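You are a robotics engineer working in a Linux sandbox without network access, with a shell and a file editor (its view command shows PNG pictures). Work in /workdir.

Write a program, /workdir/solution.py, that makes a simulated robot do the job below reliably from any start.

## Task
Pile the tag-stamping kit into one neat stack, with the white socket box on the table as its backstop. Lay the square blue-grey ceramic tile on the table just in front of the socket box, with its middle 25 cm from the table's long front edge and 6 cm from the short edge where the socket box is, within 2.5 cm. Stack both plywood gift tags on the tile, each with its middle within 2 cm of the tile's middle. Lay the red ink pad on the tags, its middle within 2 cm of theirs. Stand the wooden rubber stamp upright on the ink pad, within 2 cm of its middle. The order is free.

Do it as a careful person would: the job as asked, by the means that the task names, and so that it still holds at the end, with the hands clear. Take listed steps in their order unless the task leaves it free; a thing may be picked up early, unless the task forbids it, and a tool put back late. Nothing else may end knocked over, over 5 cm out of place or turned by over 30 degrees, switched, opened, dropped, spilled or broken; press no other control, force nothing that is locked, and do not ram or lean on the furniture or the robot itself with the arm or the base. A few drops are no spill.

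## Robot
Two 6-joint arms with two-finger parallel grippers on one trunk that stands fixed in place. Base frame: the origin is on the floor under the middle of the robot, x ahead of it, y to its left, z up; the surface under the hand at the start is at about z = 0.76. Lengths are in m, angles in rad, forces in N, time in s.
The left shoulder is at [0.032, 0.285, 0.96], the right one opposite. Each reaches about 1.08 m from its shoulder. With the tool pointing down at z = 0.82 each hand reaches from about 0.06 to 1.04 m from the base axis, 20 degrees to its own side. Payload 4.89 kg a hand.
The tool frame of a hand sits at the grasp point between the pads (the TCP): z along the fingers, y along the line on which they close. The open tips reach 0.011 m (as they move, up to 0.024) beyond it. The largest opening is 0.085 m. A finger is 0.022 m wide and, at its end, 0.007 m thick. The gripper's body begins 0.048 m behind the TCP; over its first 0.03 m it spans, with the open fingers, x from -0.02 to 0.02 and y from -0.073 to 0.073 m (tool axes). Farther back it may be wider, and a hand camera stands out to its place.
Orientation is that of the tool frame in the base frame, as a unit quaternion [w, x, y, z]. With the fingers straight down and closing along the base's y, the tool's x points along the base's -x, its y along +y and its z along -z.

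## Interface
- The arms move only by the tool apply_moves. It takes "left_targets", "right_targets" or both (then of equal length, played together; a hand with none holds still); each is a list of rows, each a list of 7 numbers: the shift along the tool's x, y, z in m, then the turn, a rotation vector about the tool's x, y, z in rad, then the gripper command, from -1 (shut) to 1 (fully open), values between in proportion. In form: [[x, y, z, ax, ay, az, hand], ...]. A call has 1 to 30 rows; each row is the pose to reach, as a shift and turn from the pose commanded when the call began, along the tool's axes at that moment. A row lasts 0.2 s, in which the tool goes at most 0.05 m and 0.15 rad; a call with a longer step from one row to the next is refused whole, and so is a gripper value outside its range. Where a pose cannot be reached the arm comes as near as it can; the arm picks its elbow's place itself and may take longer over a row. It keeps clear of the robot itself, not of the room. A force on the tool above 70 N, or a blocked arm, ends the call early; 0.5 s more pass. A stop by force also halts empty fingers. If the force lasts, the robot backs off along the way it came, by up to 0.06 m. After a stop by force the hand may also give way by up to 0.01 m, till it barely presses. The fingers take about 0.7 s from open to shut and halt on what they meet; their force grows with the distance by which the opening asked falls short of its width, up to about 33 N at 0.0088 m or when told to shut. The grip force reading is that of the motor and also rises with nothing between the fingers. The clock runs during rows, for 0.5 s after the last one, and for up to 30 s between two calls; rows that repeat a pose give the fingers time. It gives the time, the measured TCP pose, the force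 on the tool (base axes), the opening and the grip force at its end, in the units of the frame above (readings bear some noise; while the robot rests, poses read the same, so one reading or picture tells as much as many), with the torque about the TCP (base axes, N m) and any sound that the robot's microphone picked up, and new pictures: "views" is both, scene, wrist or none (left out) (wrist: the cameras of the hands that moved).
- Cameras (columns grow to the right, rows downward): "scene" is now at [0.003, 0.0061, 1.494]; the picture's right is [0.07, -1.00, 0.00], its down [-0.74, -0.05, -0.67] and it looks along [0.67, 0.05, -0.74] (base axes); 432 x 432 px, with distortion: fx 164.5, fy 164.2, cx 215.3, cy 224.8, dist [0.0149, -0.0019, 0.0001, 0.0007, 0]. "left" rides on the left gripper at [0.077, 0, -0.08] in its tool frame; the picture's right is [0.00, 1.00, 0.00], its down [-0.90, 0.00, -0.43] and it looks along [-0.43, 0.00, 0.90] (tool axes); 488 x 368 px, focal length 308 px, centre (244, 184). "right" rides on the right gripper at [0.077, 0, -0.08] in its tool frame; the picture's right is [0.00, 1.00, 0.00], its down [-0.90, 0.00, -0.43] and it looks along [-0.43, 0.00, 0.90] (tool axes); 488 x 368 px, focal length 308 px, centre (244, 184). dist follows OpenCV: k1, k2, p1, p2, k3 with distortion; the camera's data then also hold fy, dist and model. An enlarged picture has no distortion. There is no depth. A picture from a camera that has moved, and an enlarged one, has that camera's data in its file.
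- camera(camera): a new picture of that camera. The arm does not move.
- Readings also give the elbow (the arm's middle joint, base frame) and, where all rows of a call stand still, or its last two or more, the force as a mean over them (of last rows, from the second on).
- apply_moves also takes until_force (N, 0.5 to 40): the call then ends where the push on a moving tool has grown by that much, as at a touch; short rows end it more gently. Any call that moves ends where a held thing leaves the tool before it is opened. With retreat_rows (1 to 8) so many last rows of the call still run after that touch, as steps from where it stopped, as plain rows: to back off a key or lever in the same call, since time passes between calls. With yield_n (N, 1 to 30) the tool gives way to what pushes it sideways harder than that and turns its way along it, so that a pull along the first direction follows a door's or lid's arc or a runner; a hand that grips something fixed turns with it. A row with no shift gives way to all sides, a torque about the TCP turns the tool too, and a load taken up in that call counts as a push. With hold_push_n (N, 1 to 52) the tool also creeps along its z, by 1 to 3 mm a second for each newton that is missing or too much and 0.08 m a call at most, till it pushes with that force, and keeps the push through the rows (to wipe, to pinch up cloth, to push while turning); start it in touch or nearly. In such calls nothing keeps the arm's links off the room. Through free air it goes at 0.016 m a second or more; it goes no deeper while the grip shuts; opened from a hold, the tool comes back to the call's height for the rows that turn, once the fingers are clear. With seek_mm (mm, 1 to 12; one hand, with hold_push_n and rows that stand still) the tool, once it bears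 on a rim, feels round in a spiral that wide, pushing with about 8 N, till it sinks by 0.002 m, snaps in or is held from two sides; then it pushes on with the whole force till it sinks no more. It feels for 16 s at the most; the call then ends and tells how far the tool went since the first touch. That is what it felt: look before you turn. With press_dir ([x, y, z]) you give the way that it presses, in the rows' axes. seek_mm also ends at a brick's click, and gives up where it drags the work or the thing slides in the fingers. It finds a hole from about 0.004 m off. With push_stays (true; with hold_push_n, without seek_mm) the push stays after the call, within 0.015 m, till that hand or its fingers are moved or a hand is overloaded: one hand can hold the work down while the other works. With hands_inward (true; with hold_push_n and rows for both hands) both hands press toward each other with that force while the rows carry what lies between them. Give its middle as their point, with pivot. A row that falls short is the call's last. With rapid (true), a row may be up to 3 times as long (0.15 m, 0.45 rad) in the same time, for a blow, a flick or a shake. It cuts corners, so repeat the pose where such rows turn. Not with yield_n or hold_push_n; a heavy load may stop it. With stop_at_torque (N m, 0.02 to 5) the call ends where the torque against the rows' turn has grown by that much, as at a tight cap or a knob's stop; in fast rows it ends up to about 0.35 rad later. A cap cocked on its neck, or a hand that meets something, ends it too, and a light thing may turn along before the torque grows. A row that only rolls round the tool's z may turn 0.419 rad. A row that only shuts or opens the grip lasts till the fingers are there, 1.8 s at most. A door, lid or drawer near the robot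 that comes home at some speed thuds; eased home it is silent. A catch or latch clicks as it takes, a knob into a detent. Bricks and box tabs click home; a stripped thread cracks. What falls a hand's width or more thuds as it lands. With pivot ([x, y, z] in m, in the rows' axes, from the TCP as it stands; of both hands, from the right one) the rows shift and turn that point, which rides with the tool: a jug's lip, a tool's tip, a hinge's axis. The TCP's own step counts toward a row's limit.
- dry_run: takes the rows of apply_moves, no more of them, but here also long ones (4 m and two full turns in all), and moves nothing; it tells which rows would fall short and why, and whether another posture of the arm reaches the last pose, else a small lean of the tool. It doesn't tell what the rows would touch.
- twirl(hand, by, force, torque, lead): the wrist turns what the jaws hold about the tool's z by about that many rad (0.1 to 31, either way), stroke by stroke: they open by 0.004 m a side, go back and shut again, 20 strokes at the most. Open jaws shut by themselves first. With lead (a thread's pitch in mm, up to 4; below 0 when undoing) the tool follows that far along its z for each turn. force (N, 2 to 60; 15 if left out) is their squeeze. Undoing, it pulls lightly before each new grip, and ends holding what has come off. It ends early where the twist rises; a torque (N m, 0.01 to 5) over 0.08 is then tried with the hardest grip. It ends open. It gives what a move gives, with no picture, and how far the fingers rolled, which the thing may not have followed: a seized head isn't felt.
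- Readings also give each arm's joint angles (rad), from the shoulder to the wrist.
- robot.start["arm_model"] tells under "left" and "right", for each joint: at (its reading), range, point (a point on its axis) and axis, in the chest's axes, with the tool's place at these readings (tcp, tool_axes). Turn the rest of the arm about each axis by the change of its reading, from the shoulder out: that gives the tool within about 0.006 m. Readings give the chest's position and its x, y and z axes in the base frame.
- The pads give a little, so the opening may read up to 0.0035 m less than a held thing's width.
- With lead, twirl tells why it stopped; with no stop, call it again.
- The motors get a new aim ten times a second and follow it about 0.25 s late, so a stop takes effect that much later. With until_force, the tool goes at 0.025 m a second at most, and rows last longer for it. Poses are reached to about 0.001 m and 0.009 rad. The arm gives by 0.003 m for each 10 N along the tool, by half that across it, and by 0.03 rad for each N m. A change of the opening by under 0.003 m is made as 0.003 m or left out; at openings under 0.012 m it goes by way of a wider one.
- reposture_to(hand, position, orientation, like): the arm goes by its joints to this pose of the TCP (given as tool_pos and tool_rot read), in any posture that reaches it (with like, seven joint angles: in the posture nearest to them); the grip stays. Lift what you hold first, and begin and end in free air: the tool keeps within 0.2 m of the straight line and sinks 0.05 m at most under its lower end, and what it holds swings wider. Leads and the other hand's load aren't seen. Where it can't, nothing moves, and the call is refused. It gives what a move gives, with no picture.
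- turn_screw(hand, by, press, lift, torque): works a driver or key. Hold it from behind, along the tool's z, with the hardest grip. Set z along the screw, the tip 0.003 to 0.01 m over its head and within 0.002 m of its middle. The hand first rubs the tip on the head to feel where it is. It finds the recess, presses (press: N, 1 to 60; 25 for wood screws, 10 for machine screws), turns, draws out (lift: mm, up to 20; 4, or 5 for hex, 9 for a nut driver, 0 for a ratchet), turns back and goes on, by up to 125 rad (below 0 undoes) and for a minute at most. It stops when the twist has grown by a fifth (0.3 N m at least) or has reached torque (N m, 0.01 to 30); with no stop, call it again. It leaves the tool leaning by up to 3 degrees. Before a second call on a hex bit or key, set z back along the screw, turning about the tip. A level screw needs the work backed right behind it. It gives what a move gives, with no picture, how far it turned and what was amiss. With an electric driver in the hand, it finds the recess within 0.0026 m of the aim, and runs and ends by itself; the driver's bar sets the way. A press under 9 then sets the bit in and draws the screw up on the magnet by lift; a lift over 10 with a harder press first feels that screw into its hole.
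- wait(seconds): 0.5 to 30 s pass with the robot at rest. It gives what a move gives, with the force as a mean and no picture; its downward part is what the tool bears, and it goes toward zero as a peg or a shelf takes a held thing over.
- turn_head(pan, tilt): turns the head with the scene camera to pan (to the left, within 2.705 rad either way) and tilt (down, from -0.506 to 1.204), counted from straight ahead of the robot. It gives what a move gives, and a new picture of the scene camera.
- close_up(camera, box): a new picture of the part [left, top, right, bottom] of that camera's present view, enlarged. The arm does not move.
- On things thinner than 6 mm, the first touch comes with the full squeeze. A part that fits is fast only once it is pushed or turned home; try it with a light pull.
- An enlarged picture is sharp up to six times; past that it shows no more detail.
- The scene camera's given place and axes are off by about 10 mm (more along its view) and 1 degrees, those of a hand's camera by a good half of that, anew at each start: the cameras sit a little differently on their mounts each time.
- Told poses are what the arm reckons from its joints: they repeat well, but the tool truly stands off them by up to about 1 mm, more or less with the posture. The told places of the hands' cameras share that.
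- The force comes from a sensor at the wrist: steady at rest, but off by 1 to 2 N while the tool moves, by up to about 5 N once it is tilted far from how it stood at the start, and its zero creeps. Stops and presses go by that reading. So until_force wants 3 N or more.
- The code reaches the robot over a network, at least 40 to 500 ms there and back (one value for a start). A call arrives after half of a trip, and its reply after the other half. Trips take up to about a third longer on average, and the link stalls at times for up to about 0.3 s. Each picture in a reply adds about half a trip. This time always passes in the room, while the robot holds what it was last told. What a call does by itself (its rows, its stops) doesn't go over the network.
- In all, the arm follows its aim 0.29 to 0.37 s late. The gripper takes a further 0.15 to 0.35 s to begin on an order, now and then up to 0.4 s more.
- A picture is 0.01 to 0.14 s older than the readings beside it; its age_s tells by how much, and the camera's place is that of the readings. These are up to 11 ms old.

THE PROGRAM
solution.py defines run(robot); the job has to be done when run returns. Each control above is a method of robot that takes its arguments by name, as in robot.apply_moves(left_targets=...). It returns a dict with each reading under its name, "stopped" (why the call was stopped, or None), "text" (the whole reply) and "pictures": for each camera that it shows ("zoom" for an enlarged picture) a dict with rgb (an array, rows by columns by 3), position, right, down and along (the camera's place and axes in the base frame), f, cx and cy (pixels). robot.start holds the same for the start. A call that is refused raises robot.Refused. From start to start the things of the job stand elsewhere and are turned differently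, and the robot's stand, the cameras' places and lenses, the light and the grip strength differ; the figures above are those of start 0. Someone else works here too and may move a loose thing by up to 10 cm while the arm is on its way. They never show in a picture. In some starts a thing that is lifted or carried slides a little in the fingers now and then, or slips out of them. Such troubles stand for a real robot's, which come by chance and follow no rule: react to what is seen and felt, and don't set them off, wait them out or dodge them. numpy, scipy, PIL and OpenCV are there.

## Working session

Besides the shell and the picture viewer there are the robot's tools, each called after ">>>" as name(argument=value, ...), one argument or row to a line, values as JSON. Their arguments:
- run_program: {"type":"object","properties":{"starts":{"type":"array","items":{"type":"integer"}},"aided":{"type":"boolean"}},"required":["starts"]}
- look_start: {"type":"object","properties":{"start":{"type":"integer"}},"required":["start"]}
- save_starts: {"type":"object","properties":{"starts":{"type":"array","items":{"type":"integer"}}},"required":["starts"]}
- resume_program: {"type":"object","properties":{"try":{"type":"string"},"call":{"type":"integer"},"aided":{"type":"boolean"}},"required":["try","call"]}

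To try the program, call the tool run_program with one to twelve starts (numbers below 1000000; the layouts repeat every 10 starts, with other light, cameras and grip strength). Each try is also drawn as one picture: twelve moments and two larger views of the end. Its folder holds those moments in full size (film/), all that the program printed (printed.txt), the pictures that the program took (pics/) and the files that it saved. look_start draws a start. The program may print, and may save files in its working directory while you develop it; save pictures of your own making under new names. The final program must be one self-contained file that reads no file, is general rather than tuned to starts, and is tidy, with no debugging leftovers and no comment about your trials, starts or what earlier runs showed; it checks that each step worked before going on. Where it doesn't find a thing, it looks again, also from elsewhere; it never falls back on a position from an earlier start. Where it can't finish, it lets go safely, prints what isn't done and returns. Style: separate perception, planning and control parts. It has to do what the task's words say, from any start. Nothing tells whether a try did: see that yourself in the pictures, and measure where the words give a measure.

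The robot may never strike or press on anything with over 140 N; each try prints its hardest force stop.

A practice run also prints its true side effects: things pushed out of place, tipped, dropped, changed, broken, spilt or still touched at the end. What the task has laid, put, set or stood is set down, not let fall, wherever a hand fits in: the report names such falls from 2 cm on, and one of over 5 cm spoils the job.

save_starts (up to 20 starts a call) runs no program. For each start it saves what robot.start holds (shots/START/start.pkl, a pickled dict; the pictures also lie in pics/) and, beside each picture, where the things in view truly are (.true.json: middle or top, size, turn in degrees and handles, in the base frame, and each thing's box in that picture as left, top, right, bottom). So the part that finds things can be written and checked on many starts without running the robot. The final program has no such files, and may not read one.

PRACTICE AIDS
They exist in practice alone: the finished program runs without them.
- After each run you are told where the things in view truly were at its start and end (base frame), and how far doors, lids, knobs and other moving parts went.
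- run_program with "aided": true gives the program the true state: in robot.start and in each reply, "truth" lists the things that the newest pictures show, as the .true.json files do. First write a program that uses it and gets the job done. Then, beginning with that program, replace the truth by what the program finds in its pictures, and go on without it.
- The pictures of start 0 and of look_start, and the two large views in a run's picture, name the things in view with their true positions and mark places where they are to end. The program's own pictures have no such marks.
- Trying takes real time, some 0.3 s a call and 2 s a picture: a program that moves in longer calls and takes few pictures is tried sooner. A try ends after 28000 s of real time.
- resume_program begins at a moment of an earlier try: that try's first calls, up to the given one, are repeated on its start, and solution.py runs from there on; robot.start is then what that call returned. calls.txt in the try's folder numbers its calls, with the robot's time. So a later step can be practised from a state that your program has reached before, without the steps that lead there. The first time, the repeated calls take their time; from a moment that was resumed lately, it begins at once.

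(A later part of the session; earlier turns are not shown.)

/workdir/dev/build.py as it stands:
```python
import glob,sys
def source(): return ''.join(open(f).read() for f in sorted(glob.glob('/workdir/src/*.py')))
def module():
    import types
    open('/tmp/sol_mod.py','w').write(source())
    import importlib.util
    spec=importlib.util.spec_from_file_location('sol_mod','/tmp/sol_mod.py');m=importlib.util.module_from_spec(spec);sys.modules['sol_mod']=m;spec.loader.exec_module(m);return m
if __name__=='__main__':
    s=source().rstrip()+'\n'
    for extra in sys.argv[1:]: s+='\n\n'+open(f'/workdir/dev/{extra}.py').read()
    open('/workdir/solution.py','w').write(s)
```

```bash
cd /workdir; cat src/d_room.py src/f_control.py src/g_job.py
```

```text
# ======================================================================
# Planning: reach and room
# ======================================================================

MAX_STRETCH = 0.809  # from the shoulder to the forearm's end
MAX_ROLL = 2.95
TRAVEL_HEIGHT = 0.15  # of an empty hand's TCP above the table
ARM_GAP = 0.02  # between the wrist or forearm and what is under it
TIGHT, WIDE = 0.0025, 0.008  # side margins for going straight down, and for going across
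CELL = 0.001
MAP_BORDER = 0.1


def densify(waypoints, step=0.008, turn=0.08):
    """Tool poses in small steps through the waypoints, without the first."""
    legs = []
    for start, end in zip(waypoints, waypoints[1:]):
        change = end - start
        count = max(np.linalg.norm(change[:3]) / step, np.linalg.norm(change[3:]) / turn, 1)
        legs.append(np.linspace(start, end, int(np.ceil(count)) + 1)[1:])
    return np.vstack(legs)


def box_points(low, high, spacing):
    """Points all over the faces of a box."""
    lines = [np.linspace(a, b, int(np.ceil((b - a) / spacing)) + 1) for a, b in zip(low, high)]
    points = np.stack(np.meshgrid(*lines), axis=-1).reshape(-1, 3)
    return points[np.any((points == low) | (points == high), axis=1)]


@lru_cache(maxsize=None)
def hand_points(opening):
    return np.vstack([box_points(low, high, 0.006 if high[2] > 0 else 0.014)
                      for low, high in hand_boxes(opening)])


@lru_cache(maxsize=None)
def body_points(kind):
    foot = kind.solid[0]
    return np.vstack([box_points(foot.min(axis=0), foot.max(axis=0), 0.008), *kind.solid[1:]])


def sweep(poses, points):
    """Where points of the tool frame are at each of several tool poses."""
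    return poses[:, None, :3] + points @ tool_axes(poses).transpose(0, 2, 1)


WRIST_SHELL = lathed(*[(0.06 * np.sin(a), -0.06 * np.cos(a)) for a in (0.2, 0.6, 1.0, 1.5)])


@dataclass(frozen=True)
class Arm:
    """The reach of one arm. Its methods take one tool pose or an array of them."""
    side: str
    outward: int  # the sign of y on its side

    @property
    def shoulder(self):
        return np.array([0.06, 0.42 * self.outward, 0.96])

    @property
    def parking(self):
        return np.array([0.45, 0.5 * self.outward, 1.1, 0.0, 0.0])

    def posture(self, poses):
        """The wrist's joints from hand to forearm, the arm's azimuth and the hand's roll."""
        x, y, z = np.moveaxis(tool_axes(poses), -1, 0)
        outer = poses[..., :3] - 0.242 * z
        ahead, left, _ = np.moveaxis(outer - self.shoulder, -1, 0)
        azimuth = np.arctan2(left, ahead) + self.outward * np.arcsin(
            0.134 / np.maximum(np.hypot(ahead, left), 0.14))
        normal = np.stack([-np.sin(azimuth), np.cos(azimuth), 0 * azimuth], axis=-1)
        link = np.cross(z, normal)
        link /= np.linalg.norm(link, axis=-1, keepdims=True)
        middle = outer - 0.1 * link
        joints = np.stack([outer, middle, middle + 0.134 * self.outward * normal], axis=-2)
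        return joints, azimuth, np.arctan2(np.sum(link * y, axis=-1), -np.sum(link * x, axis=-1))

    def overreach(self, poses):
        joints, _, _ = self.posture(poses)
        return np.linalg.norm(joints[..., 2, :] - self.shoulder, axis=-1) - MAX_STRETCH

    def reaches(self, poses):
        """Whether it reaches each pose, and can also lift a little from there."""
        stretch = np.maximum(self.overreach(poses), self.overreach(shifted(poses, 0.015 * UP)))
        return (stretch <= 0) & (np.abs(self.posture(poses)[2]) < MAX_ROLL)

    def unwound(self, poses):
        """The poses with their headings in the turn that the wrist can make."""
        _, azimuth, roll = self.posture(poses)
        poses = poses.copy()
        poses[..., 3] = azimuth - roll + wrap(poses[..., 3] - azimuth + roll)
        return poses

    def drawn_in(self, poses):
        """The poses drawn toward the shoulder as far as the reach asks."""
        poses = poses.copy()
        for _ in range(3):
            ray = poses[..., :2] - self.shoulder[:2]
            excess = np.maximum(self.overreach(poses), 0)[..., None]
            poses[..., :2] -= 1.1 * excess * ray / np.linalg.norm(ray, axis=-1, keepdims=True)
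        return poses

    def viewpoint(self, aim, heading, lean, distance):
        """The tool pose from which its camera sees a point above the fingers."""
        pose = np.array([0, 0, 0, heading, lean])
        pose[:3] = aim - tool_axes(pose) @ (CAMERA_IN_TOOL + distance * np.array([-0.35, 0, 0.94]))
        return self.drawn_in(self.unwound(pose))


ARMS = (Arm("right", -1), Arm("left", 1))


def map_cells(coordinates):
    last = np.round((WORK_AREA + 2 * MAP_BORDER) / CELL) - 1
    return np.clip((coordinates[..., :2] + MAP_BORDER) / CELL, 0, last).astype(np.int32)


def map_region(low, high):
    return tuple(slice(*ends) for ends in zip(map_cells(np.array(low)), map_cells(np.array(high))))


def clutter_heights(voxels):
    """A height map of the clutter, of the socket box and of the room beside the table.

    The white box does not stand out from the table; the task tells its place.
    """
    tops = (voxels * np.arange(1, VOXEL_LEVELS + 1)).max(axis=2) * VOXEL
    heights = np.kron(tops, np.ones((round(VOXEL / CELL),) * 2))
    heights = np.pad(heights, round(MAP_BORDER / CELL)).astype(np.float32)
    box = map_region((0, GOAL[1] + 0.045), (GOAL[0] + 0.04, np.inf))
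    heights[box] = np.maximum(heights[box], 0.04)
    heights[map_region((-MAP_BORDER, -MAP_BORDER), (-0.08, np.inf))] = 0.08
    return heights


class Room:
    """A height map of what stands in the way."""

    def __init__(self, table, things, clutter):
        self.table = table
        heights = np.zeros_like(clutter)
        parts = [(table.coordinates(transform(thing.pose, part)), thing.kind is STAMP)
                 for thing in things for part in thing.kind.solid]
        for corners, topples in sorted(parts, key=lambda part: part[0][:, 2].max()):
            hull = cv2.convexHull(np.ascontiguousarray(map_cells(corners)[:, ::-1]))
            top = corners[:, 2].max() + 0.004 * topples
            cv2.fillConvexPoly(heights, hull, top)
            if topples:
                cv2.polylines(heights, [hull], True, top, thickness=round(0.008 / CELL))
        self._maps = {0: np.maximum(heights, clutter)}

    def under(self, points, margin=0.0):
        """The height above the table of what stands within margin of each point."""
        cells = round(margin / CELL)
        if cells not in self._maps:
            self._maps[cells] = cv2.dilate(self._maps[0], np.ones((2 * cells + 1,) * 2, np.uint8))
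        along, inward = np.moveaxis(map_cells(self.table.coordinates(points)), -1, 0)
        return self._maps[cells][along, inward]

    def clears(self, points, margin, gap=-0.0005):
        """Whether the points are above the table, and by gap above all else."""
        heights = self.under(points, margin)
        floor = self.table.height + np.where(heights > 0, heights + gap, -0.001)
        return points[..., 2] >= floor

    def admits(self, arm, poses, points, margin, gap=-0.0005):
        """Whether the arm can take these points of its tool frame through the poses."""
        joints, _, roll = arm.posture(poses)
        forearm = [joints[:, 2:] + share * (arm.shoulder - joints[:, 2:]) for share in (0.1, 0.2)]
        shells = np.concatenate([joints, *forearm], axis=1)[:, :, None] + WRIST_SHELL
        return bool(np.all(np.abs(roll) < MAX_ROLL + 0.05)
                    and self.clears(sweep(poses, points), margin, gap).all()
                    and self.clears(shells - ARM_GAP * UP, WIDE).all())


# ======================================================================
# Control: moving a hand, by position and by touch
# ======================================================================

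ROWS_PER_CALL = 24
SQUEEZE = 0.012  # by how much less than a thing's width the jaws are asked to open
SEATING = 0.001  # by which the fingertips are pressed home, to get low on a thin edge
CLEARANCE = 0.006  # of a load above a surface that has not been felt
TOUCH_FORCE = 3.5
DRAG_FORCE = 8.0


class Setback(Exception):
    """A step did not go as planned; the job looks again and plans anew."""


class Hand:
    def __init__(self, robot, arm):
        self.robot = robot
        self.arm = arm
        self.opening = MAX_OPENING  # as asked
        self.loaded = False
        self._read(robot.start)

    def _read(self, reply):
        w, x, y, z = reply[f"{self.arm.side}_tool_rot"]
        self.tool = rigid(reply[f"{self.arm.side}_tool_pos"],
                          Rotation.from_quat([x, y, z, w]).as_rotvec())
        heading = bearing(self.tool[:, 1]) - np.pi / 2
        lean = np.arctan2(-self.tool[2, 0], -self.tool[2, 2])
        self.pose = self.arm.unwound(np.r_[self.tool[:3, 3], heading, lean])
        self.width = reply[f"{self.arm.side}_width"]
        self.elbow = np.array(reply[f"{self.arm.side}_elbow"])

    @property
    def parts(self):
        """The vertices of each convex part of the hand and of the arm up to its elbow."""
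        outer, middle, inner = self.arm.posture(self.pose)[0]
        joints = [transform(self.tool, -0.17 * UP), outer, middle, inner,
                  self.elbow, self.elbow + middle - inner]
        ball = np.vstack([WRIST_SHELL, -WRIST_SHELL])
        balls = [joint + size * ball for joint, size in zip(joints, (0.8, 1, 1, 1, 1.2, 1.6))]
        return hand_parts(self.tool, self.width) + list(map(np.vstack, zip(balls, balls[1:])))

    @property
    def holds(self):
        return self.width > self.opening + SQUEEZE / 2

    def _row(self, pose):
        change = np.linalg.inv(self.tool) @ tool_matrix(pose)
        turn = Rotation.from_matrix(change[:3, :3]).as_rotvec()
        return np.r_[change[:3, 3], turn, 2 * self.opening / MAX_OPENING - 1].tolist()

    def _play(self, rows, **options):
        """Make one call; return why it stopped early, if it did."""
        reply = self.robot.apply_moves(**{f"{self.arm.side}_targets": rows}, **options)
        self._read(reply)
        if self.loaded and not self.holds:
            raise Setback("the load slipped out of the fingers")
        return reply["stopped"]

    def _follow(self, waypoints, step, **options):
        path = self.arm.drawn_in(densify([self.pose, *waypoints], step, turn=0.1))
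        for first in range(0, len(path), ROWS_PER_CALL):
            stop = self._play([self._row(p) for p in path[first:first + ROWS_PER_CALL]], **options)
            if stop:
                return stop
        return None

    def move(self, *waypoints, step=0.02):
        """Go through free air."""
        stop = self._follow(waypoints, step)
        if stop or np.linalg.norm((self.pose - self.arm.drawn_in(waypoints[-1]))[:3]) > 0.01:
            raise Setback(stop or "the arm fell short of its pose")

    def travel(self, pose, height, opening):
        """Rise to at least this height, cross over and come down to the pose."""
        change, self.opening = np.abs(pose - self.pose), opening
        if np.any(change > [0.025] * 3 + [0.3] * 2):
            level = max(height, self.pose[2], pose[2])
            self.move(*[shifted(p, (level - p[2]) * UP) for p in (self.pose, pose)], pose, step=0.04)
        elif change.max() > 0.02 or abs(self.width - opening) > 0.002:
            self.move(pose)

    def feel(self, *waypoints, step=0.001, force=TOUCH_FORCE):
        """Go on until something is touched; return whether it was."""
        stop = self._follow(waypoints, step, until_force=force)
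        if stop and "as was asked" not in stop:
            raise Setback(stop)
        return bool(stop)

    def touch_down(self, depth):
        if not self.feel(shifted(self.pose, -depth * UP)):
            raise Setback("nothing was felt under the hand")

    def set_opening(self, opening):
        self.opening = min(opening, MAX_OPENING)
        self._play([[0.0] * 6 + self._row(self.pose)[6:]] * 4)

    def grip(self, width):
        self.set_opening(width - SQUEEZE)
        if not -0.004 < self.width - width < 0.012:
            raise Setback(f"the jaws stopped at {self.width:.3f} m instead of {width:.3f} m")
        self.loaded = True

    def release(self, opening):
        self.loaded = False
        self.set_opening(opening)

    def drag(self, shift):
        """Press down on what is under the fingertips and draw it along."""
        pressing = {"hold_push_n": DRAG_FORCE, "press_dir": (-self.tool[2, :3]).tolist()}
        stop = self._follow([self.pose] * 3 + [shifted(self.pose, shift)], 0.005, **pressing)
        if stop:
            raise Setback(stop)


def meet(hand, approach, floor_gap):
    """Come down on an approach until the tips touch, floor_gap under its pose.

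    With no floor_gap the hand stops at the pose. Returns how much higher
    than planned the floor was.
    """
    pose, thing = approach.pose, approach.thing
    near = shifted(pose, (0.0 if floor_gap is None else 0.005 - floor_gap) * UP)
    if hand.feel(near, step=0.004, force=6):
        raise Setback(f"a finger met something beside the {thing.kind.name}")
    if floor_gap is None:
        return 0.0
    hand.touch_down(0.012)
    excess = hand.pose[2] - pose[2] + floor_gap
    if excess > 0.003:
        raise Setback(f"a finger came down on something beside the {thing.kind.name}")
    return excess


def pick_up(hand, grasp, floor_gap):
    """Grip a thing; return how much higher than planned it lay."""
    excess = meet(hand, grasp, floor_gap)
    hand.move(shifted(grasp.pose, (excess - SEATING) * UP))
    hand.grip(grasp.width)
    return excess


def run_lane(hand, spot, lane, firm):
    """Take the load along its lane, to just above its spot.

    A firmly held load feels for the stack's top, to pass as low as it can.
    A thin one would be levered out of the fingers by that.
    """
    above, entry, *corners = (shifted(spot, shift) for shift in lane)
    hand.move(above, step=0.01)
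    touched = hand.feel(shifted(entry, CLEARANCE * UP), step=0.004, force=5)
    rise = CLEARANCE
    if firm:
        if not touched:
            hand.touch_down(0.05)
        rise = hand.pose[2] - entry[2] + SKIM
        hand.move(shifted(entry, rise * UP))
    hand.feel(*[shifted(corner, rise * UP) for corner in corners], step=0.004, force=5)


# ======================================================================
# The job: look, plan and act in turn
# ======================================================================

MAX_MOVES = 40
MAX_LOOKS = 15  # between two moves
HEAD_AIMS = ((0.0, 0.72), (0.3, 0.72), (-0.3, 0.72), (0.0, 0.95), (0.0, 0.55))
HEAD_BOX = [140, 140, 290, 290]
# arm, aim (along, inward), heading (degrees from along toward inward), lean, distance
VIEWPOINTS = ((ARMS[1], (0.33, 0.28), 100, 45, 0.45),
              (ARMS[1], (0.44, 0.17), 90, 10, 0.46),
              (ARMS[1], (0.40, 0.18), 20, 15, 0.45),
              (ARMS[1], (0.36, 0.14), 175, -25, 0.36),
              (ARMS[0], (0.15, 0.15), 45, 20, 0.55),
              (ARMS[0], (0.15, 0.20), 0, 10, 0.42),
              (ARMS[0], (0.12, 0.18), 90, 15, 0.42),
              (ARMS[0], (0.12, 0.17), 165, -10, 0.33),
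              (ARMS[0], (0.28, 0.27), 180, -15, 0.30))


class Impasse(Exception):
    """The job cannot go on."""


class Job:
    def __init__(self, robot):
        self.robot = robot
        self.hands = {arm: Hand(robot, arm) for arm in ARMS}
        self.cameras = {name: Camera(np.eye(4)) for name in ("scene", "left", "right")}
        self.scene = self.planner = None
        self.travel_height = NOMINAL_TABLE_HEIGHT + TRAVEL_HEIGHT
        self.sighted = set()  # things seen from close by since the last move, and by which arm
        self.engaged = None  # the approach that a hand has begun and not yet left
        self.grip = None  # the held thing's pose in the tool frame
        self.moves = self.looks = 0
        self.finished = False

    def perform(self):
        while not self.finished:
            self.looks += 1
            if self.looks > MAX_LOOKS or self.moves > MAX_MOVES:
                raise Impasse("too many steps came to nothing")
            try:
                self.let_go()
                if self.planner is None:
                    self.survey()
                self.step()
            except (Setback, self.robot.Refused) as setback:
                print(f"Setback: {setback}")

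    def step(self):
        """Look at the thing that is to be moved next or, having seen it, move it."""
        if self.scene.missing():
            self.search()
        if len(self.planner.stack()) == len(LAYERS):
            self.inspect()
            return
        move = self.planner.next_move() or self.rethink()
        approach = move.approach
        hand = self.send(approach.arm, approach.hover, approach.opening)
        if (approach.thing, approach.arm) in self.sighted:
            self.sighted.clear()
            self.moves, self.looks = self.moves + 1, 0
            self.engaged = approach
            self.planner.note_attempt(approach)
            hand.move(approach.poised)
            if self.scene.has_changed(self.hand_view(hand)):
                raise Setback("something has been moved")
            (self.carry if isinstance(move, Carry) else self.slide)(hand, move)
            self.disengage(hand)
            self.confirm(hand, approach.thing)
        else:
            self.scene.update(self.head_view())
            self.confirm(hand, approach.thing)
            if not approach.thing.lost:
                self.sighted.add((approach.thing, approach.arm))

    # ---- looking

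    def head_view(self):
        picture = self.robot.close_up(camera="scene", box=HEAD_BOX)["pictures"]["zoom"]
        parts = [part for hand in self.hands.values() for part in hand.parts]
        return View(picture, self.cameras["scene"], self.scene and self.scene.table, parts)

    def hand_view(self, hand):
        side = hand.arm.side
        picture = self.robot.camera(camera=side)["pictures"][side]
        return View(picture, self.cameras[side], self.scene.table, hand.parts[:6])

    def views_around(self):
        """Views of the work area from each of the viewpoints in turn."""
        table = self.scene.table
        for arm, aim, turn, lean, distance in VIEWPOINTS:
            heading = bearing(direction(np.radians(turn)) @ table.axes)
            pose = arm.viewpoint(table.point(*aim), heading, np.radians(lean), distance)
            yield self.hand_view(self.send(arm, pose, MAX_OPENING))

    def survey(self):
        """Find the table, the kit and the clutter."""
        self.park()
        for pan, tilt in HEAD_AIMS:
            picture = self.robot.turn_head(pan=pan, tilt=tilt)["pictures"]["scene"]
            panorama = View(picture, self.cameras["scene"])
            table = find_table(self.head_view(), panorama, NOMINAL_TABLE_HEIGHT)
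            if table:
                break
        else:
            raise Impasse("the table's corner was not found")
        self.scene = Scene(table)
        views = [self.head_view(), *self.views_around()]
        self.scene.survey(views, views[0], panorama)
        self.travel_height = self.scene.table.height + TRAVEL_HEIGHT
        self.planner = Planner(self.scene)

    def confirm(self, hand, thing):
        """Look through the hand's camera; a thing that doesn't show counts as lost."""
        thing.lost = thing not in self.scene.update(self.hand_view(hand))

    def search(self):
        """Look for what is missing: near its last place, then from all around."""
        for view in itertools.chain(self.views_of_lost(), self.views_around()):
            self.scene.update(view)
            if not self.scene.missing():
                return

    def views_of_lost(self):
        for thing in [t for t in self.scene.things if t.lost]:
            for turn in (0, np.pi / 2):
                heading = bearing(direction(turn) @ self.scene.table.axes)
                poses = {arm: arm.viewpoint(thing.middle, heading, 0.15, 0.3) for arm in ARMS}
                arm = min(ARMS, key=lambda a: a.overreach(poses[a]) + 0.1 * (a is not self.planner.arm))
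                if thing.lost:
                    yield self.hand_view(self.send(arm, poses[arm], MAX_OPENING))
        self.park()
        yield self.head_view()

    def rethink(self):
        """With no move left, look at everything again and plan once more."""
        for view in self.views_around():
            self.scene.update(view)
        move = self.planner.next_move()
        if move is None:
            raise Impasse("the next layer cannot be found or reached")
        return move

    def inspect(self):
        """With the hands clear, see that the stack still stands."""
        stamp = self.planner.stack()[-1]
        self.park()
        stamp.lost = stamp not in self.scene.update(self.head_view())
        if stamp.lost:
            self.search()
            self.park()
        self.finished = len(self.planner.stack()) == len(LAYERS)

    # ---- acting

    def send(self, arm, pose, opening):
        """Bring one hand to a pose, with the other out of its way."""
        self.park(keeping=arm)
        hand = self.hands[arm]
        hand.travel(pose, self.travel_height, opening)
        if self.planner:
            self.planner.arm = arm
        return hand

    def park(self, keeping=None):
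        for arm, hand in self.hands.items():
            if arm is not keeping and np.linalg.norm(hand.pose - arm.parking) > 0.05:
                hand.travel(arm.parking, self.travel_height, MAX_OPENING)

    def carry(self, hand, move):
        grasp = move.approach
        excess = pick_up(hand, grasp, self.planner.floor_gap(grasp))
        self.grip, width = grasp.grip, hand.width
        hand.move(*[shifted(pose, excess * UP) for pose in move.route])
        if move.lane:
            if grasp.thing.kind is STAMP and hand.width < width - 0.0008:
                raise Setback("the stamp has slid down to its knob")
            spot = shifted(move.spot, excess * UP) + self.check_load(hand, grasp.thing)
            run_lane(hand, spot, move.lane, firm=grasp.thing.kind is not TAG)
        hand.touch_down(0.05)

    def check_load(self, hand, thing):
        """Look at the held thing; return the change of tool pose that makes up for a slide."""
        held = planned = replace(thing, pose=hand.tool @ self.grip)
        if thing.kind is not STAMP:  # the fingers shade too much of it
            held = find_in_hand(self.hand_view(hand), planned, hand.tool) or planned
        self.grip = np.linalg.inv(hand.tool) @ held.pose
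        if held.tilt > 1.5 * MAX_TILT:
            raise Setback(f"the {thing.kind.name} hangs askew in the fingers")
        sag = max(planned.bottom - held.bottom, 0)
        return np.r_[(planned.pose - held.pose)[:2, 3], sag, wrap(planned.yaw - held.yaw), 0]

    def slide(self, hand, move):
        thing = move.approach.thing
        meet(hand, move.approach, floor_gap=0.0)
        hand.drag(move.shift)
        thing.pose = moved(thing.pose, move.shift)

    def disengage(self, hand):
        """Open the fingers, note where that leaves their load, and lift them clear."""
        if self.grip is not None:
            self.scene.put(self.engaged.thing, hand.tool @ self.grip)
            self.grip = None
        hand.release(self.engaged.opening)
        hand.move(shifted(hand.pose, max(self.travel_height - hand.pose[2], 0) * UP))
        self.engaged = None

    def let_go(self):
        """Leave a move that was broken off: set down any load right where it is."""
        if self.engaged is None:
            return
        hand, thing = self.hands[self.engaged.arm], self.engaged.thing
        if hand.loaded and hand.holds:
            hand.feel(shifted(hand.pose, (self.scene.table.height - hand.pose[2]) * UP), step=0.002)
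        self.disengage(hand)
        self.confirm(hand, thing)

    def withdraw(self):
        """Let go safely and take both hands away."""
        for action in (self.let_go, self.let_go, self.park):
            try:
                action()
            except (Setback, self.robot.Refused) as setback:
                print(f"Setback: {setback}")

    def left_to_do(self):
        done = len(self.planner.stack()) if self.planner else 0
        return [kind.name for kind in LAYERS[done:]]


def run(robot):
    job = Job(robot)
    try:
        job.perform()
        print("The kit is stacked.")
    except Impasse as impasse:
        job.withdraw()
        print(f"Stopped because {impasse}. Not on the stack: {', '.join(job.left_to_do())}.")
```

```bash
cd /workdir; cat src/e_plan.py
```

```text
# ======================================================================
# Planning: the next move
# ======================================================================

SITE_LEEWAY = 0.015  # how far from its nominal place the stack may be built
STAMP_LEEWAY = 0.009  # how far from the pad's middle the stamp may be stood
LANE_LEEWAY = 0.016  # how far beside its spot a layer may go in
BOX_GAP = 0.006  # the least by which the stack keeps off its nominal place, and so off the box
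LIFT = 0.012  # the least by which a carried thing is lifted
STAMP_LIFT = 0.02  # above the pad, since the stamp can sink far in the fingers unseen
SKIM = 0.0025  # its height in the lane
GATE_GAP = 0.02  # between a carried layer and the stack, where its lane begins
MAX_TILT = np.radians(4)  # of a layer that is taken to the stack
MAX_FELT_GAP = 0.011  # open fingertips that come lower than this first feel for the floor
LOW_CARRIES = (0.016, 0.028, 0.042)  # heights from which a slip does no harm
HIGH_CARRIES = (0.09,)
PATIENCE = 4  # moves of one thing after which it may also be carried high
ELBOW_ROOM = 0.12  # within which one thing may hinder the grasp of another


@dataclass
class Approach:
    """Where a hand meets a thing."""
    arm: Arm
    thing: Thing
    pose: np.ndarray
    opening: float

    @property
    def hover(self):
        rise = self.thing.top + 0.065 - self.pose[2]
        return self.arm.drawn_in(shifted(self.pose, rise * UP))

    @property
    def poised(self):
        """The pose from which the last stretch down is made by touch."""
        above = self.thing.top - self.pose[2] + tip_reach(self.opening) + 0.008
        return shifted(self.pose, max(above, 0.015) * UP)

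    @property
    def descent(self):
        waypoints = [shifted(self.hover, 0.05 * UP), self.hover, shifted(self.pose, 0.015 * UP)]
        return self.arm.drawn_in(densify(waypoints + [self.pose]))


@dataclass
class Grasp(Approach):
    width: float
    plain: bool  # it can serve to put the thing on the stack, or to stand it up

    @property
    def grip(self):
        """The thing's pose in the tool frame."""
        return np.linalg.inv(tool_matrix(self.pose)) @ self.thing.pose

    @property
    def load(self):
        return transform(self.grip, body_points(self.thing.kind))

    def holding(self, pose):
        return replace(self.thing, pose=tool_matrix(pose) @ self.grip)

    def setting(self, feet, headings, lean):
        """The tool poses in which the thing, or else the fingertips, come down on these points."""
        poses = np.stack(np.broadcast_arrays(*np.transpose(feet), headings, lean), axis=-1)
        poses[..., :2] -= (tool_axes(poses) @ self.grip[:3, 3])[..., :2]
        depths = self.load @ (np.sin(lean), 0, np.cos(lean))
        poses[..., 2] += max(depths.max(), tip_depth(self.width, lean))
        return self.arm.unwound(poses)


@dataclass
class Grips:
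    """Ways to grip a thing across one width, with an entry for each in the arrays."""
    width: float
    rise: float
    points: np.ndarray
    headings: np.ndarray
    leans: np.ndarray
    costs: np.ndarray
    plain: np.ndarray


@dataclass
class Carry:
    approach: Grasp
    route: list
    lane: list  # the corners of the way on from there, as shifts from the spot
    spot: np.ndarray


@dataclass
class Slide:
    approach: Approach
    shift: np.ndarray


def fingertip_poses(points, headings, leans, opening):
    """The tool poses that bring the fingertips' lowest edge to these points."""
    poses = np.c_[points, headings, leans]
    poses[:, :2] -= tip_reach(opening) * tool_axes(poses)[:, :2, 2]
    poses[:, 2] += tip_depth(opening, poses[:, 4])
    return poses


def combinations(*choices):
    return np.array(list(itertools.product(*choices))).T


def either_way(step, limit):
    count = int(limit / step + 0.01)
    return step * np.arange(-count, count + 1)


def disc(radius):
    offsets = combinations(either_way(0.001, radius), either_way(0.001, radius)).T
    return offsets[np.linalg.norm(offsets, axis=1) <= radius]


def openings(width):
    return [min(width + play, MAX_OPENING) for play in (0.018, 0.009)]


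def fallen_grips(stamp):
    """Held by its block, a fallen stamp can be stood up; by its knob, only moved."""
    block = STAMP.size[int(abs(stamp.pose[2, 0]) > 0.7)]
    grips = []
    for width, height, leans in ((block, 0.0115, [-55, 35, -50, 40, 0, 0]),
                                 (KNOB_WIDTH, KNOB_HEIGHT, [0, 0, -25, 25])):
        leans = np.radians(leans)
        headings = bearing(stamp.pose[:, 2]) + np.pi * (np.arange(len(leans)) % 2)
        point = transform(stamp.pose, height * UP)
        plain = np.abs(leans) > np.radians(30)
        grips.append(Grips(width, point[2] - stamp.bottom - 0.009, np.tile(point, (len(leans), 1)),
                           headings, leans, 3.0 * ~plain + 20 * height, plain))
    return grips


def conceivable_grips(thing):
    if not thing.upright:
        return fallen_grips(thing)
    kind = thing.kind
    length, width, _ = kind.size
    turns, leans, offsets, skews = combinations(
        np.arange(0, 6.28, kind.period), either_way(np.radians(5), kind.max_lean),
        either_way(0.01, kind.max_offset), either_way(np.radians(10), kind.max_skew))
    axes = thing.yaw + turns
    points = thing.middle + offsets[:, None] * np.c_[np.cos(axes), np.sin(axes), 0 * axes]
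    costs = (4 * np.abs(np.abs(leans) - kind.best_lean) / kind.max_lean + 0.2 * (leans < 0)
             + 120 * np.abs(offsets) + 10 * np.abs(skews))
    plain = (skews == 0) & (np.abs(leans) <= kind.max_lean / 2 + 0.01) & (np.abs(offsets) < 0.015)
    grips = [Grips(width, kind.tip_rise, points, axes + skews, leans, costs, plain)]
    if kind is STAMP:  # by its ends, high enough for the palm to clear its knob
        middle = offsets == 0
        grips.append(Grips(length, 0.008, points[middle], axes[middle] + np.pi / 2, leans[middle],
                           costs[middle] + 2, ~middle[middle]))
    return grips


def least_entangled(voxels, levels, origin, offsets):
    """The place, among offsets from an origin, where clutter cuts least into these layers."""
    cells = (np.argwhere(voxels) + 0.5) * VOXEL
    cells = cells[np.linalg.norm(cells[:, :2] - origin, axis=1) < 0.08]
    costs = np.linalg.norm(offsets, axis=1)
    for level in levels:
        kind = LAYERS[level]
        top = sum(lower.size[2] for lower in LAYERS[:level]) + kind.solid[0][:, 2].max() + SKIM
        apart = np.abs(cells[cells[:, 2] < top, None, :2] - origin - offsets)
        depths = np.min(np.array([kind.size[1], kind.size[0]]) / 2 - apart, axis=-1)
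        costs += np.maximum(depths, 0).sum(axis=0)
    return origin + offsets[np.argmin(costs)]


class Planner:
    """Chooses moves that bring the scene nearer to the finished stack.

    A cord may hang over the site. Each layer therefore goes in low, along
    a lane from the table's front that passes where the cord is highest, and
    only then steps aside onto its spot.
    """

    def __init__(self, scene):
        self.scene = scene
        self.table = scene.table
        offsets = disc(SITE_LEEWAY)
        self.site = least_entangled(scene.clutter, range(len(LAYERS)), GOAL,
                                    offsets[offsets[:, 1] <= -BOX_GAP])
        self.clutter = clutter_heights(scene.clutter)
        self.firm_clutter = self.clutter.copy()
        self.firm_clutter[map_region((0, 0.1), (self.site[0] + 0.065, GOAL[1] + 0.045))] = 0
        self.attempts = []  # the thing, its place and the tool's pose of each move begun
        self.arm = ARMS[0]  # the one in use

    # ---- the stack

    def stack(self):
        """The things that lie as they should, from the bottom up."""
        layers = []
        for kind in LAYERS:
            fitting = [t for t in self.scene.things
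                       if t.kind is kind and t not in layers and self._sits_well(t, layers)]
            if not fitting:
                break
            layers.append(fitting[0])
        return layers

    @staticmethod
    def _bearers(layers):
        """The layers over whose middle the next one belongs."""
        kind = TILE if LAYERS[len(layers)] is TAG else layers[-1].kind
        return [layer for layer in layers if layer.kind is kind]

    def _sits_well(self, thing, layers):
        covered = any(other.lies_on(thing) for other in self.scene.things)
        if layers:
            floor, tolerance = layers[-1].top, 0.016
            miss = max(thing.distance(bearer) for bearer in self._bearers(layers))
        else:
            floor, tolerance = self.table.height, 0.021
            miss = np.linalg.norm(self.table.coordinates(thing.middle)[:2] - GOAL)
        turn = wrap(thing.yaw - bearing(self.table.inward), thing.kind.period)
        return (not thing.lost and thing.tilt < 0.01 and abs(thing.bottom - floor) < 0.001
                and miss < tolerance + 0.002 * covered
                and (covered or thing.kind is STAMP or abs(turn) < np.radians(20)))

    # ---- what to do next

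    def next_move(self):
        """The move toward the next layer, or None if no move helps."""
        moves = itertools.chain(self._moves(LOW_CARRIES), self._moves(HIGH_CARRIES))
        return next(filter(None, moves), None)

    def _moves(self, heights):
        """Moves, or None for those that can't be made, from the most direct one on."""
        layers = self.stack()
        loose = [t for t in self.scene.things if t not in layers and not t.lost]
        loose.sort(key=lambda t: np.linalg.norm(t.middle - self.table.point(*self.site)))
        uncovered = [t for t in loose if not any(other.lies_on(t) for other in loose)]
        for wanted in (t for t in loose if t.kind is LAYERS[len(layers)]):
            others = [t for t in loose if t is not wanted]
            subject = next((t for t in others if self._nears_lane(t, layers, 0.004)), wanted)
            if sum(tried is subject for tried, _, _ in self.attempts) >= PATIENCE:
                heights = LOW_CARRIES + HIGH_CARRIES
            if subject in uncovered:
                ways = [partial(self._relay, subject, heights), partial(self._slide, subject)]
                if subject is wanted:
                    ways[:0] = [partial(self._to_stack, subject, heights)] + [
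                        partial(self._relay, t, heights) for t in others
                        if t.kind is STAMP and self._nears_lane(t, layers, 0.02)]
                for way in reversed(ways) if self._tries(subject) % 3 == 2 else ways:
                    yield way()
            for thing in sorted(uncovered, key=subject.distance):
                if thing is not subject and thing.distance(subject) < ELBOW_ROOM:
                    yield self._relay(thing, heights, shunning=subject)

    def note_attempt(self, approach):
        self.attempts.append((approach.thing, approach.thing.middle, approach.pose))

    def _tries(self, thing):
        return sum(np.linalg.norm(place - thing.middle) < 0.008 for _, place, _ in self.attempts)

    def _rooms(self, thing):
        """The room around a thing: with all clutter, and without what hangs over the site."""
        others = [t for t in self.scene.things if t is not thing]
        return Room(self.table, others, self.clutter), Room(self.table, others, self.firm_clutter)

    def _setback(self, thing):
        """How far toward the front a thing must go to be clear of the site's far half."""
        along, inward, _ = self.table.coordinates(thing.vertices).T
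        if along.min() > self.site[0] + 0.05:
            return 0.0
        return max(inward.max() - self.site[1] + 0.015, 0.0)

    def _aim(self, layers):
        """Where the next layer's foot is to be set."""
        if not layers:
            return self.table.point(*self.site)
        middle = np.mean([bearer.middle for bearer in self._bearers(layers)], axis=0)
        foot = np.minimum(self.table.coordinates(middle)[:2], (np.inf, GOAL[1] - BOX_GAP / 3))
        offsets = disc(STAMP_LEEWAY if LAYERS[len(layers)] is STAMP else 0)
        foot = least_entangled(self.scene.clutter, [len(layers)], foot, offsets)
        return self.table.point(*foot, layers[-1].top - self.table.height)

    def _lane(self, layers):
        """The next layer's way in, as shifts from its spot.

        It begins clear of the stack, slopes down over it and then runs level.
        """
        kind, aim = LAYERS[len(layers)], self._aim(layers)
        spot = self.table.coordinates(aim)[:2]
        steps = either_way(0.001, LANE_LEEWAY)[:, None] * (1, 0)
        aside = least_entangled(self.scene.clutter, [len(layers)], spot, steps) - spot
        aside = aside[0] * self.table.along
        setback = self._setback(Thing(kind, rigid(aim, bearing(self.table.inward) * UP)))
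        fronts = [self.table.coordinates(layer.vertices)[:, 1].min() for layer in layers]
        gate = max([setback] + [spot[1] + kind.size[0] / 2 + GATE_GAP - front for front in fronts])
        entry = setback - 0.02
        lift, run = (STAMP_LIFT, 0.0) if kind is STAMP else (LIFT, 0.02)
        corners = ((gate, lift), (entry + run, lift), (entry, 0), (0, 0))
        return [aside - back * self.table.inward + up * UP for back, up in corners] + [0 * aside]

    def _nears_lane(self, thing, layers, margin):
        kind, aim, heading = LAYERS[len(layers)], self._aim(layers), bearing(self.table.inward)
        spot = fingertip_poses([aim], [heading], [0.0], kind.size[1])[0]
        grip = np.linalg.inv(tool_matrix(spot)) @ rigid(aim, heading * UP)
        points = np.vstack([hand_points(openings(kind.size[1])[0]),
                            transform(grip, body_points(kind))])
        swept = sweep(densify([shifted(spot, shift) for shift in self._lane(layers)]), points)
        room = Room(self.table, [thing], np.zeros_like(self.clutter))
        return not room.clears(swept, margin, gap=0.006).all()

    # ---- grasps

    def _grasps(self, thing, room, plain_only=False):
        """The grasps that are within reach and have room, best first."""
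        floors = [self.table.height] + [lower.top for lower in self.scene.supports(thing)]
        options = []
        for grips, arm, floor in itertools.product(conceivable_grips(thing), ARMS, floors):
            grips.points[:, 2] = floor + grips.rise
            poses = arm.unwound(fingertip_poses(grips.points, grips.headings, grips.leans, grips.width))
            hollow = thing.faces(grips.points[:, :2])[0] - floor
            costs = grips.costs + self._awkwardness(arm, poses) + 100 * hollow
            plain = grips.plain & (hollow < 0.007)
            usable = arm.reaches(poses) & (hollow > -0.001) & (hollow < 0.014)
            for index in np.flatnonzero(usable & (plain | (not plain_only))):
                width = grips.width + 0.007 * ~plain[index]
                options += [(costs[index] + extra,
                             Grasp(arm, thing, poses[index], opening, grips.width, plain[index]))
                            for extra, opening in enumerate(openings(width))]
        options.sort(key=lambda option: option[0])
        return (grasp for _, grasp in options if self._has_room(grasp, room))

    def floor_gap(self, grasp):
        """How far under a grasp the open fingertips would touch; None if they can't well."""
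        room = Room(self.table, self.scene.supports(grasp.thing), np.zeros_like(self.clutter))
        hand = hand_points(grasp.opening)
        points = transform(tool_matrix(grasp.pose), hand)
        gaps = points[:, 2] - room.under(points) - self.table.height
        tips_first = hand[np.argmin(gaps), 2] > 0
        return gaps.min() if tips_first and gaps.min() < MAX_FELT_GAP else None

    def _awkwardness(self, arm, poses):
        """The costs of tool poses for a twisted wrist, a change of arm or a repeated try."""
        costs = 0.1 * np.abs(arm.posture(poses)[2]) + 0.3 * (arm is not self.arm)
        for _, _, tried in self.attempts:
            costs += 3 * (np.abs(poses - tried) < [0.006] * 3 + [0.06] * 2).all(axis=1)
        return costs

    @staticmethod
    def _has_room(grasp, room):
        return (room.admits(grasp.arm, grasp.pose[None], hand_points(grasp.width), TIGHT)
                and room.admits(grasp.arm, grasp.descent, hand_points(grasp.opening), TIGHT))

    def _handy(self, thing, room):
        """Whether a plain grasp could take the thing on from where it is."""
        grasps = itertools.islice(self._grasps(thing, room, plain_only=True), 6)
        site = self.table.point(*self.site)
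        return any(not thing.upright or grasp.arm.reaches(self._stack_pose(grasp, site))
                   for grasp in grasps)

    # ---- carrying

    def _stack_pose(self, grasp, aim):
        lean = grasp.pose[4]
        return grasp.setting(aim, bearing(self.table.inward) + np.pi * (lean < -0.01), lean)

    def _to_stack(self, thing, heights):
        if thing.tilt > MAX_TILT:
            return None
        layers = self.stack()
        aim, lane = self._aim(layers), self._lane(layers)
        room, firm_room = self._rooms(thing)
        grasps = ((grasp, self._stack_pose(grasp, aim))
                  for grasp in self._grasps(thing, firm_room, plain_only=True))
        for grasp, spot in itertools.islice(((g, s) for g, s in grasps if g.arm.reaches(s)), 8):
            poses = [shifted(spot, shift) for shift in lane]
            if firm_room.admits(grasp.arm, densify(poses), hand_points(grasp.opening), TIGHT):
                route = self._route(grasp, poses[0], room, heights)
                if route:
                    return Carry(grasp, route, lane[1:], spot)
        return None

    def _relay(self, thing, heights, shunning=None):
        """A move that sets the thing down, upright if it can, where it is out of the way."""
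        room, firm_room = self._rooms(thing)
        for grasp in itertools.islice(self._grasps(thing, firm_room), 6):
            for spot in itertools.islice(self._free_spots(grasp, room, shunning), 6):
                route = self._route(grasp, shifted(spot, LIFT * UP), room, heights)
                if route:
                    return Carry(grasp, route, [], spot)
        return None

    def _free_spots(self, grasp, room, shunning):
        """Tool poses that set a grasped thing on a free and handy spot, best first."""
        thing, lean = grasp.thing, grasp.pose[4]
        if grasp.plain and not thing.upright:
            lean -= np.sign(lean) * np.pi / 2
        along, inward, turns = combinations(np.arange(0.06, 0.5, 0.02), np.arange(0.05, 0.3, 0.02),
                                            either_way(np.pi / 4, np.pi))
        feet = self.table.corner + np.c_[along, inward] @ self.table.axes[:2]
        poses = grasp.setting(feet, grasp.pose[3] + turns, lean)
        loads = sweep(poses, grasp.load)
        margin = 0.03 if thing.kind is STAMP else 0.017
        local = self.table.coordinates(loads)[..., :2] - self.site
        lane_length = 0.11 if thing.kind.size[2] < LIFT else np.inf
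        in_lane = (local[..., 0] < 0.04 + 2 * margin) & (local[..., 1] > -lane_length)
        good = self.table.holds(loads, 0.02) & ~in_lane & (room.under(loads, margin) == 0)
        way = np.linalg.norm(feet - thing.middle, axis=1)
        good = good.all(axis=1) & (way > 0.03) & grasp.arm.reaches(poses)
        if shunning:
            good &= np.linalg.norm(feet - shunning.middle, axis=1) > ELBOW_ROOM + 0.01
        upright = np.c_[feet + 0.02 * UP, 0 * feet[:, :2]]
        stretch = np.min([arm.overreach(upright) for arm in self._stackers()], axis=0)
        costs = (way + 0.5 * np.linalg.norm(feet - self.table.point(*self.site), axis=1)
                 + 0.04 * np.abs(poses[:, 3] - grasp.pose[3]) + 10 * np.maximum(stretch + 0.02, 0)
                 + 0.5 * np.mean(room.under(loads, 2 * margin) > 0, axis=1))
        for pose in poses[good][np.argsort(costs[good])][:300]:
            setting = replace(grasp, thing=grasp.holding(pose), pose=pose)
            laid = setting.thing.laid_on((0, 0), self.table.height)
            if self._has_room(setting, room) and self._handy(laid, room):
                yield pose

    def _stackers(self):
        """The arms that can work at the site with the fingers straight down."""
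        pose = np.r_[self.table.point(*self.site, 0.06), 0, 0]
        return [arm for arm in ARMS if arm.reaches(pose)] or ARMS

    def _route(self, grasp, end, room, heights):
        """Low waypoints from a grasp to a pose, around things rather than over them."""
        thing, arm = grasp.thing, grasp.arm
        opening, setback = [grasp.pose], self._setback(thing)
        if setback > 0.02:
            opening += [shifted(grasp.pose, SKIM * UP - share * setback * self.table.inward)
                        for share in (0, 1)]
        start = shifted(opening[-1], LIFT * UP)
        points = np.vstack([hand_points(grasp.width), grasp.load])
        grid = combinations(np.arange(0.05, 0.6, 0.05), np.arange(0.05, 0.35, 0.04), [0]).T
        vias = np.vstack([(start + end)[:3] / 2, start[:3], end[:3],
                          self.table.corner + grid @ self.table.axes])[:, :2]
        ways = np.linalg.norm(vias - start[:2], axis=1) + np.linalg.norm(vias - end[:2], axis=1)
        options = sorted((way + 10 * height + 0.01 * (share != 0.5), index, height, share)
                         for index, way in enumerate(ways) for share in (0.5, 0, 1)
                         for height in heights)
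        best = (np.inf, None)
        for cost, index, height, share in options:
            if cost >= best[0]:
                break
            via = np.r_[vias[index], (start + share * (end - start))[2:]]
            route = [self._at_height(grasp, pose, height) for pose in (start, via, end)]
            route[0][2] = max(route[0][2], start[2])
            poses = arm.drawn_in(densify([start, *route, end], 0.012, 0.12))
            loads = sweep(poses, grasp.load)
            far = np.minimum(*[np.linalg.norm(poses[:, :2] - pose[:2], axis=1)
                               for pose in (start, end)]) > 0.02
            high = poses[:, 2] > min(route[0][2], route[2][2]) - 0.001
            if not (room.clears(loads[far], WIDE, gap=0.006).all()
                    and self.table.holds(loads[far].mean(axis=1), 0.025).all()):
                continue
            cost += 0.1 * np.sum(np.sqrt(np.mean(room.under(loads, WIDE) > 0, axis=1)))
            if (cost < best[0] and room.admits(arm, poses[far], points, WIDE, gap=0.006)
                    and room.admits(arm, poses[high], points, TIGHT, gap=0.004)):
                best = (cost, opening[1:] + route + [end])
        return best[1]

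    def _at_height(self, grasp, pose, height):
        """The pose raised or lowered to hold the thing this high above the table."""
        return shifted(pose, (self.table.height + height - grasp.holding(pose).bottom) * UP)

    # ---- sliding

    def _slide(self, thing):
        """A move that draws a flat thing, under the fingertips, to where it can be gripped."""
        if thing.kind is STAMP:
            return None
        room, firm_room = self._rooms(thing)
        body = transform(thing.pose, body_points(thing.kind))
        options = []
        for length, angle in combinations((0.025, 0.04, 0.06, 0.09), np.arange(16) * np.pi / 8).T:
            shift = length * direction(thing.yaw + angle)
            trail = body + np.linspace(0.1, 1, 10)[:, None, None] * shift
            arrived = replace(thing, pose=moved(thing.pose, shift))
            if (self.table.holds(trail[-1], 0.015).all() and firm_room.clears(trail, 0.001).all()
                    and room.clears(trail[-1], WIDE).all()
                    and any(self._grasps(arrived, room))):
                crowding = np.mean(~room.clears(trail, 0.02))
                options.append((length + 0.3 * crowding, shift))
        for _, shift in sorted(options, key=lambda option: option[0])[:8]:
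            for press in self._presses(thing):
                drag = densify([press.pose, shifted(press.pose, shift)])
                if press.arm.reaches(drag).all() and firm_room.admits(
                        press.arm, np.vstack([press.descent, drag]), hand_points(press.opening), TIGHT):
                    return Slide(press, shift)
        return None

    def _presses(self, thing):
        """The ways in which both fingertips can be set on top of a thing, best first."""
        length, width, height = thing.kind.size
        x, y, turns, leans = combinations(
            either_way(0.01, length / 2), either_way(0.01, width / 2),
            np.arange(12) * np.pi / 6, np.radians([0, 20, -20, 35, -35, -50]))
        points = transform(thing.pose, np.c_[x, y, 0 * x + height])
        options = []
        for arm, opening in itertools.product(ARMS, (0.04, 0.014)):
            poses = arm.unwound(fingertip_poses(points, thing.yaw + turns, leans, opening))
            spread = (opening / 2 + 0.004) * np.abs([np.sin(turns), np.cos(turns)])
            fits = (np.abs(x) + spread[0] < length / 2 - 0.008) & (
                np.abs(y) + spread[1] < width / 2 - 0.008)
            costs = (100 * np.hypot(x, y) + 3 * np.abs(leans) - 50 * opening
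                     + self._awkwardness(arm, poses))
            options += [(costs[index], Approach(arm, thing, poses[index], opening))
                        for index in np.flatnonzero(fits & arm.reaches(poses))]
        return [press for _, press in sorted(options, key=lambda option: option[0])[:60]]
```

```bash
cd /workdir; python3 dev/build.py; awk 'length>100 {print FILENAME":"FNR": "length": "$0}' src/*.py; python3 -m pyflakes solution.py 2>&1 | head; python3 - <<'E'
import re,ast,collections
s=open('/workdir/solution.py').read()
t=ast.parse(s)
names=set()
for n in ast.walk(t):
    if isinstance(n,(ast.FunctionDef,ast.ClassDef)): names.add(n.name)
for n in t.body:
    if isinstance(n,ast.Assign):
        for x in ast.walk(n.targets[0]):
            if isinstance(x,ast.Name): names.add(x.id)
    if isinstance(n,(ast.Import,ast.ImportFrom)):
        for a in n.names: names.add(a.asname or a.name)
for n in ast.walk(t):
    if isinstance(n,ast.Attribute) and isinstance(n.ctx,ast.Store): names.add(n.attr)
for n in sorted(names):
    c=len(re.findall(r'\b'+n+r'\b',s))
    if c<2: print('unused',n)
# unused locals
for f in ast.walk(t):
    if isinstance(f,ast.FunctionDef):
        st={x.id for x in ast.walk(f) if isinstance(x,ast.Name) and isinstance(x.ctx,ast.Store)}|{a.arg for a in f.args.args}
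        ld={x.id for x in ast.walk(f) if isinstance(x,ast.Name) and isinstance(x.ctx,ast.Load)}
        u=st-ld-{'_','self'}
        if u: print(f.name,u)
E
cat dev/sub.py
```

```text
src/b_vision.py:345: 102:         probes = view.project(transform(guess.pose, points))[:, None] + normals[:, None] * [[-7], [7]]
src/b_vision.py:348: 106:         return np.sum((inner - outer)[seen]) / (seen.sum() + 10) - np.abs(change) @ [2, 2, 4, 0, 0.1, 0.1]
src/b_vision.py:354: 103:         change = max((np.where(np.arange(6) == axis, value, change) for value in values), key=contrast)
src/c_scene.py:16: 105:     cameras = list({id(e.view.camera): e.view.camera for e in rims + [e for _, e in sightings]}.values())
src/c_scene.py:197: 105:             thing.pose = align_resting(view, replace(rested, pose=moved(rested.pose, shift)), blind).pose
src/e_plan.py:320: 104:             poses = arm.unwound(fingertip_poses(grips.points, grips.headings, grips.leans, grips.width))
src/e_plan.py:491: 104:                         press.arm, np.vstack([press.descent, drag]), hand_points(press.opening), TIGHT):
src/f_control.py:81: 101:             self.move(*[shifted(p, (level - p[2]) * UP) for p in (self.pose, pose)], pose, step=0.04)
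src/g_job.py:131: 104:                 arm = min(ARMS, key=lambda a: a.overreach(poses[a]) + 0.1 * (a is not self.planner.arm))
python3.13: No module named pyflakes
def sub(f,a,b,n=1):
    p=f'/workdir/src/{f}.py';s=open(p).read();assert s.count(a)>=1,(f,a);assert n==0 or s.count(a)==n,(f,a,s.count(a));open(p,'w').write(s.replace(a,b))
def between(f,a,b,new):
    p=f'/workdir/src/{f}.py';s=open(p).read();i=s.index(a);j=s.index(b,i) if b else len(s);open(p,'w').write(s[:i]+new+s[j:])
```

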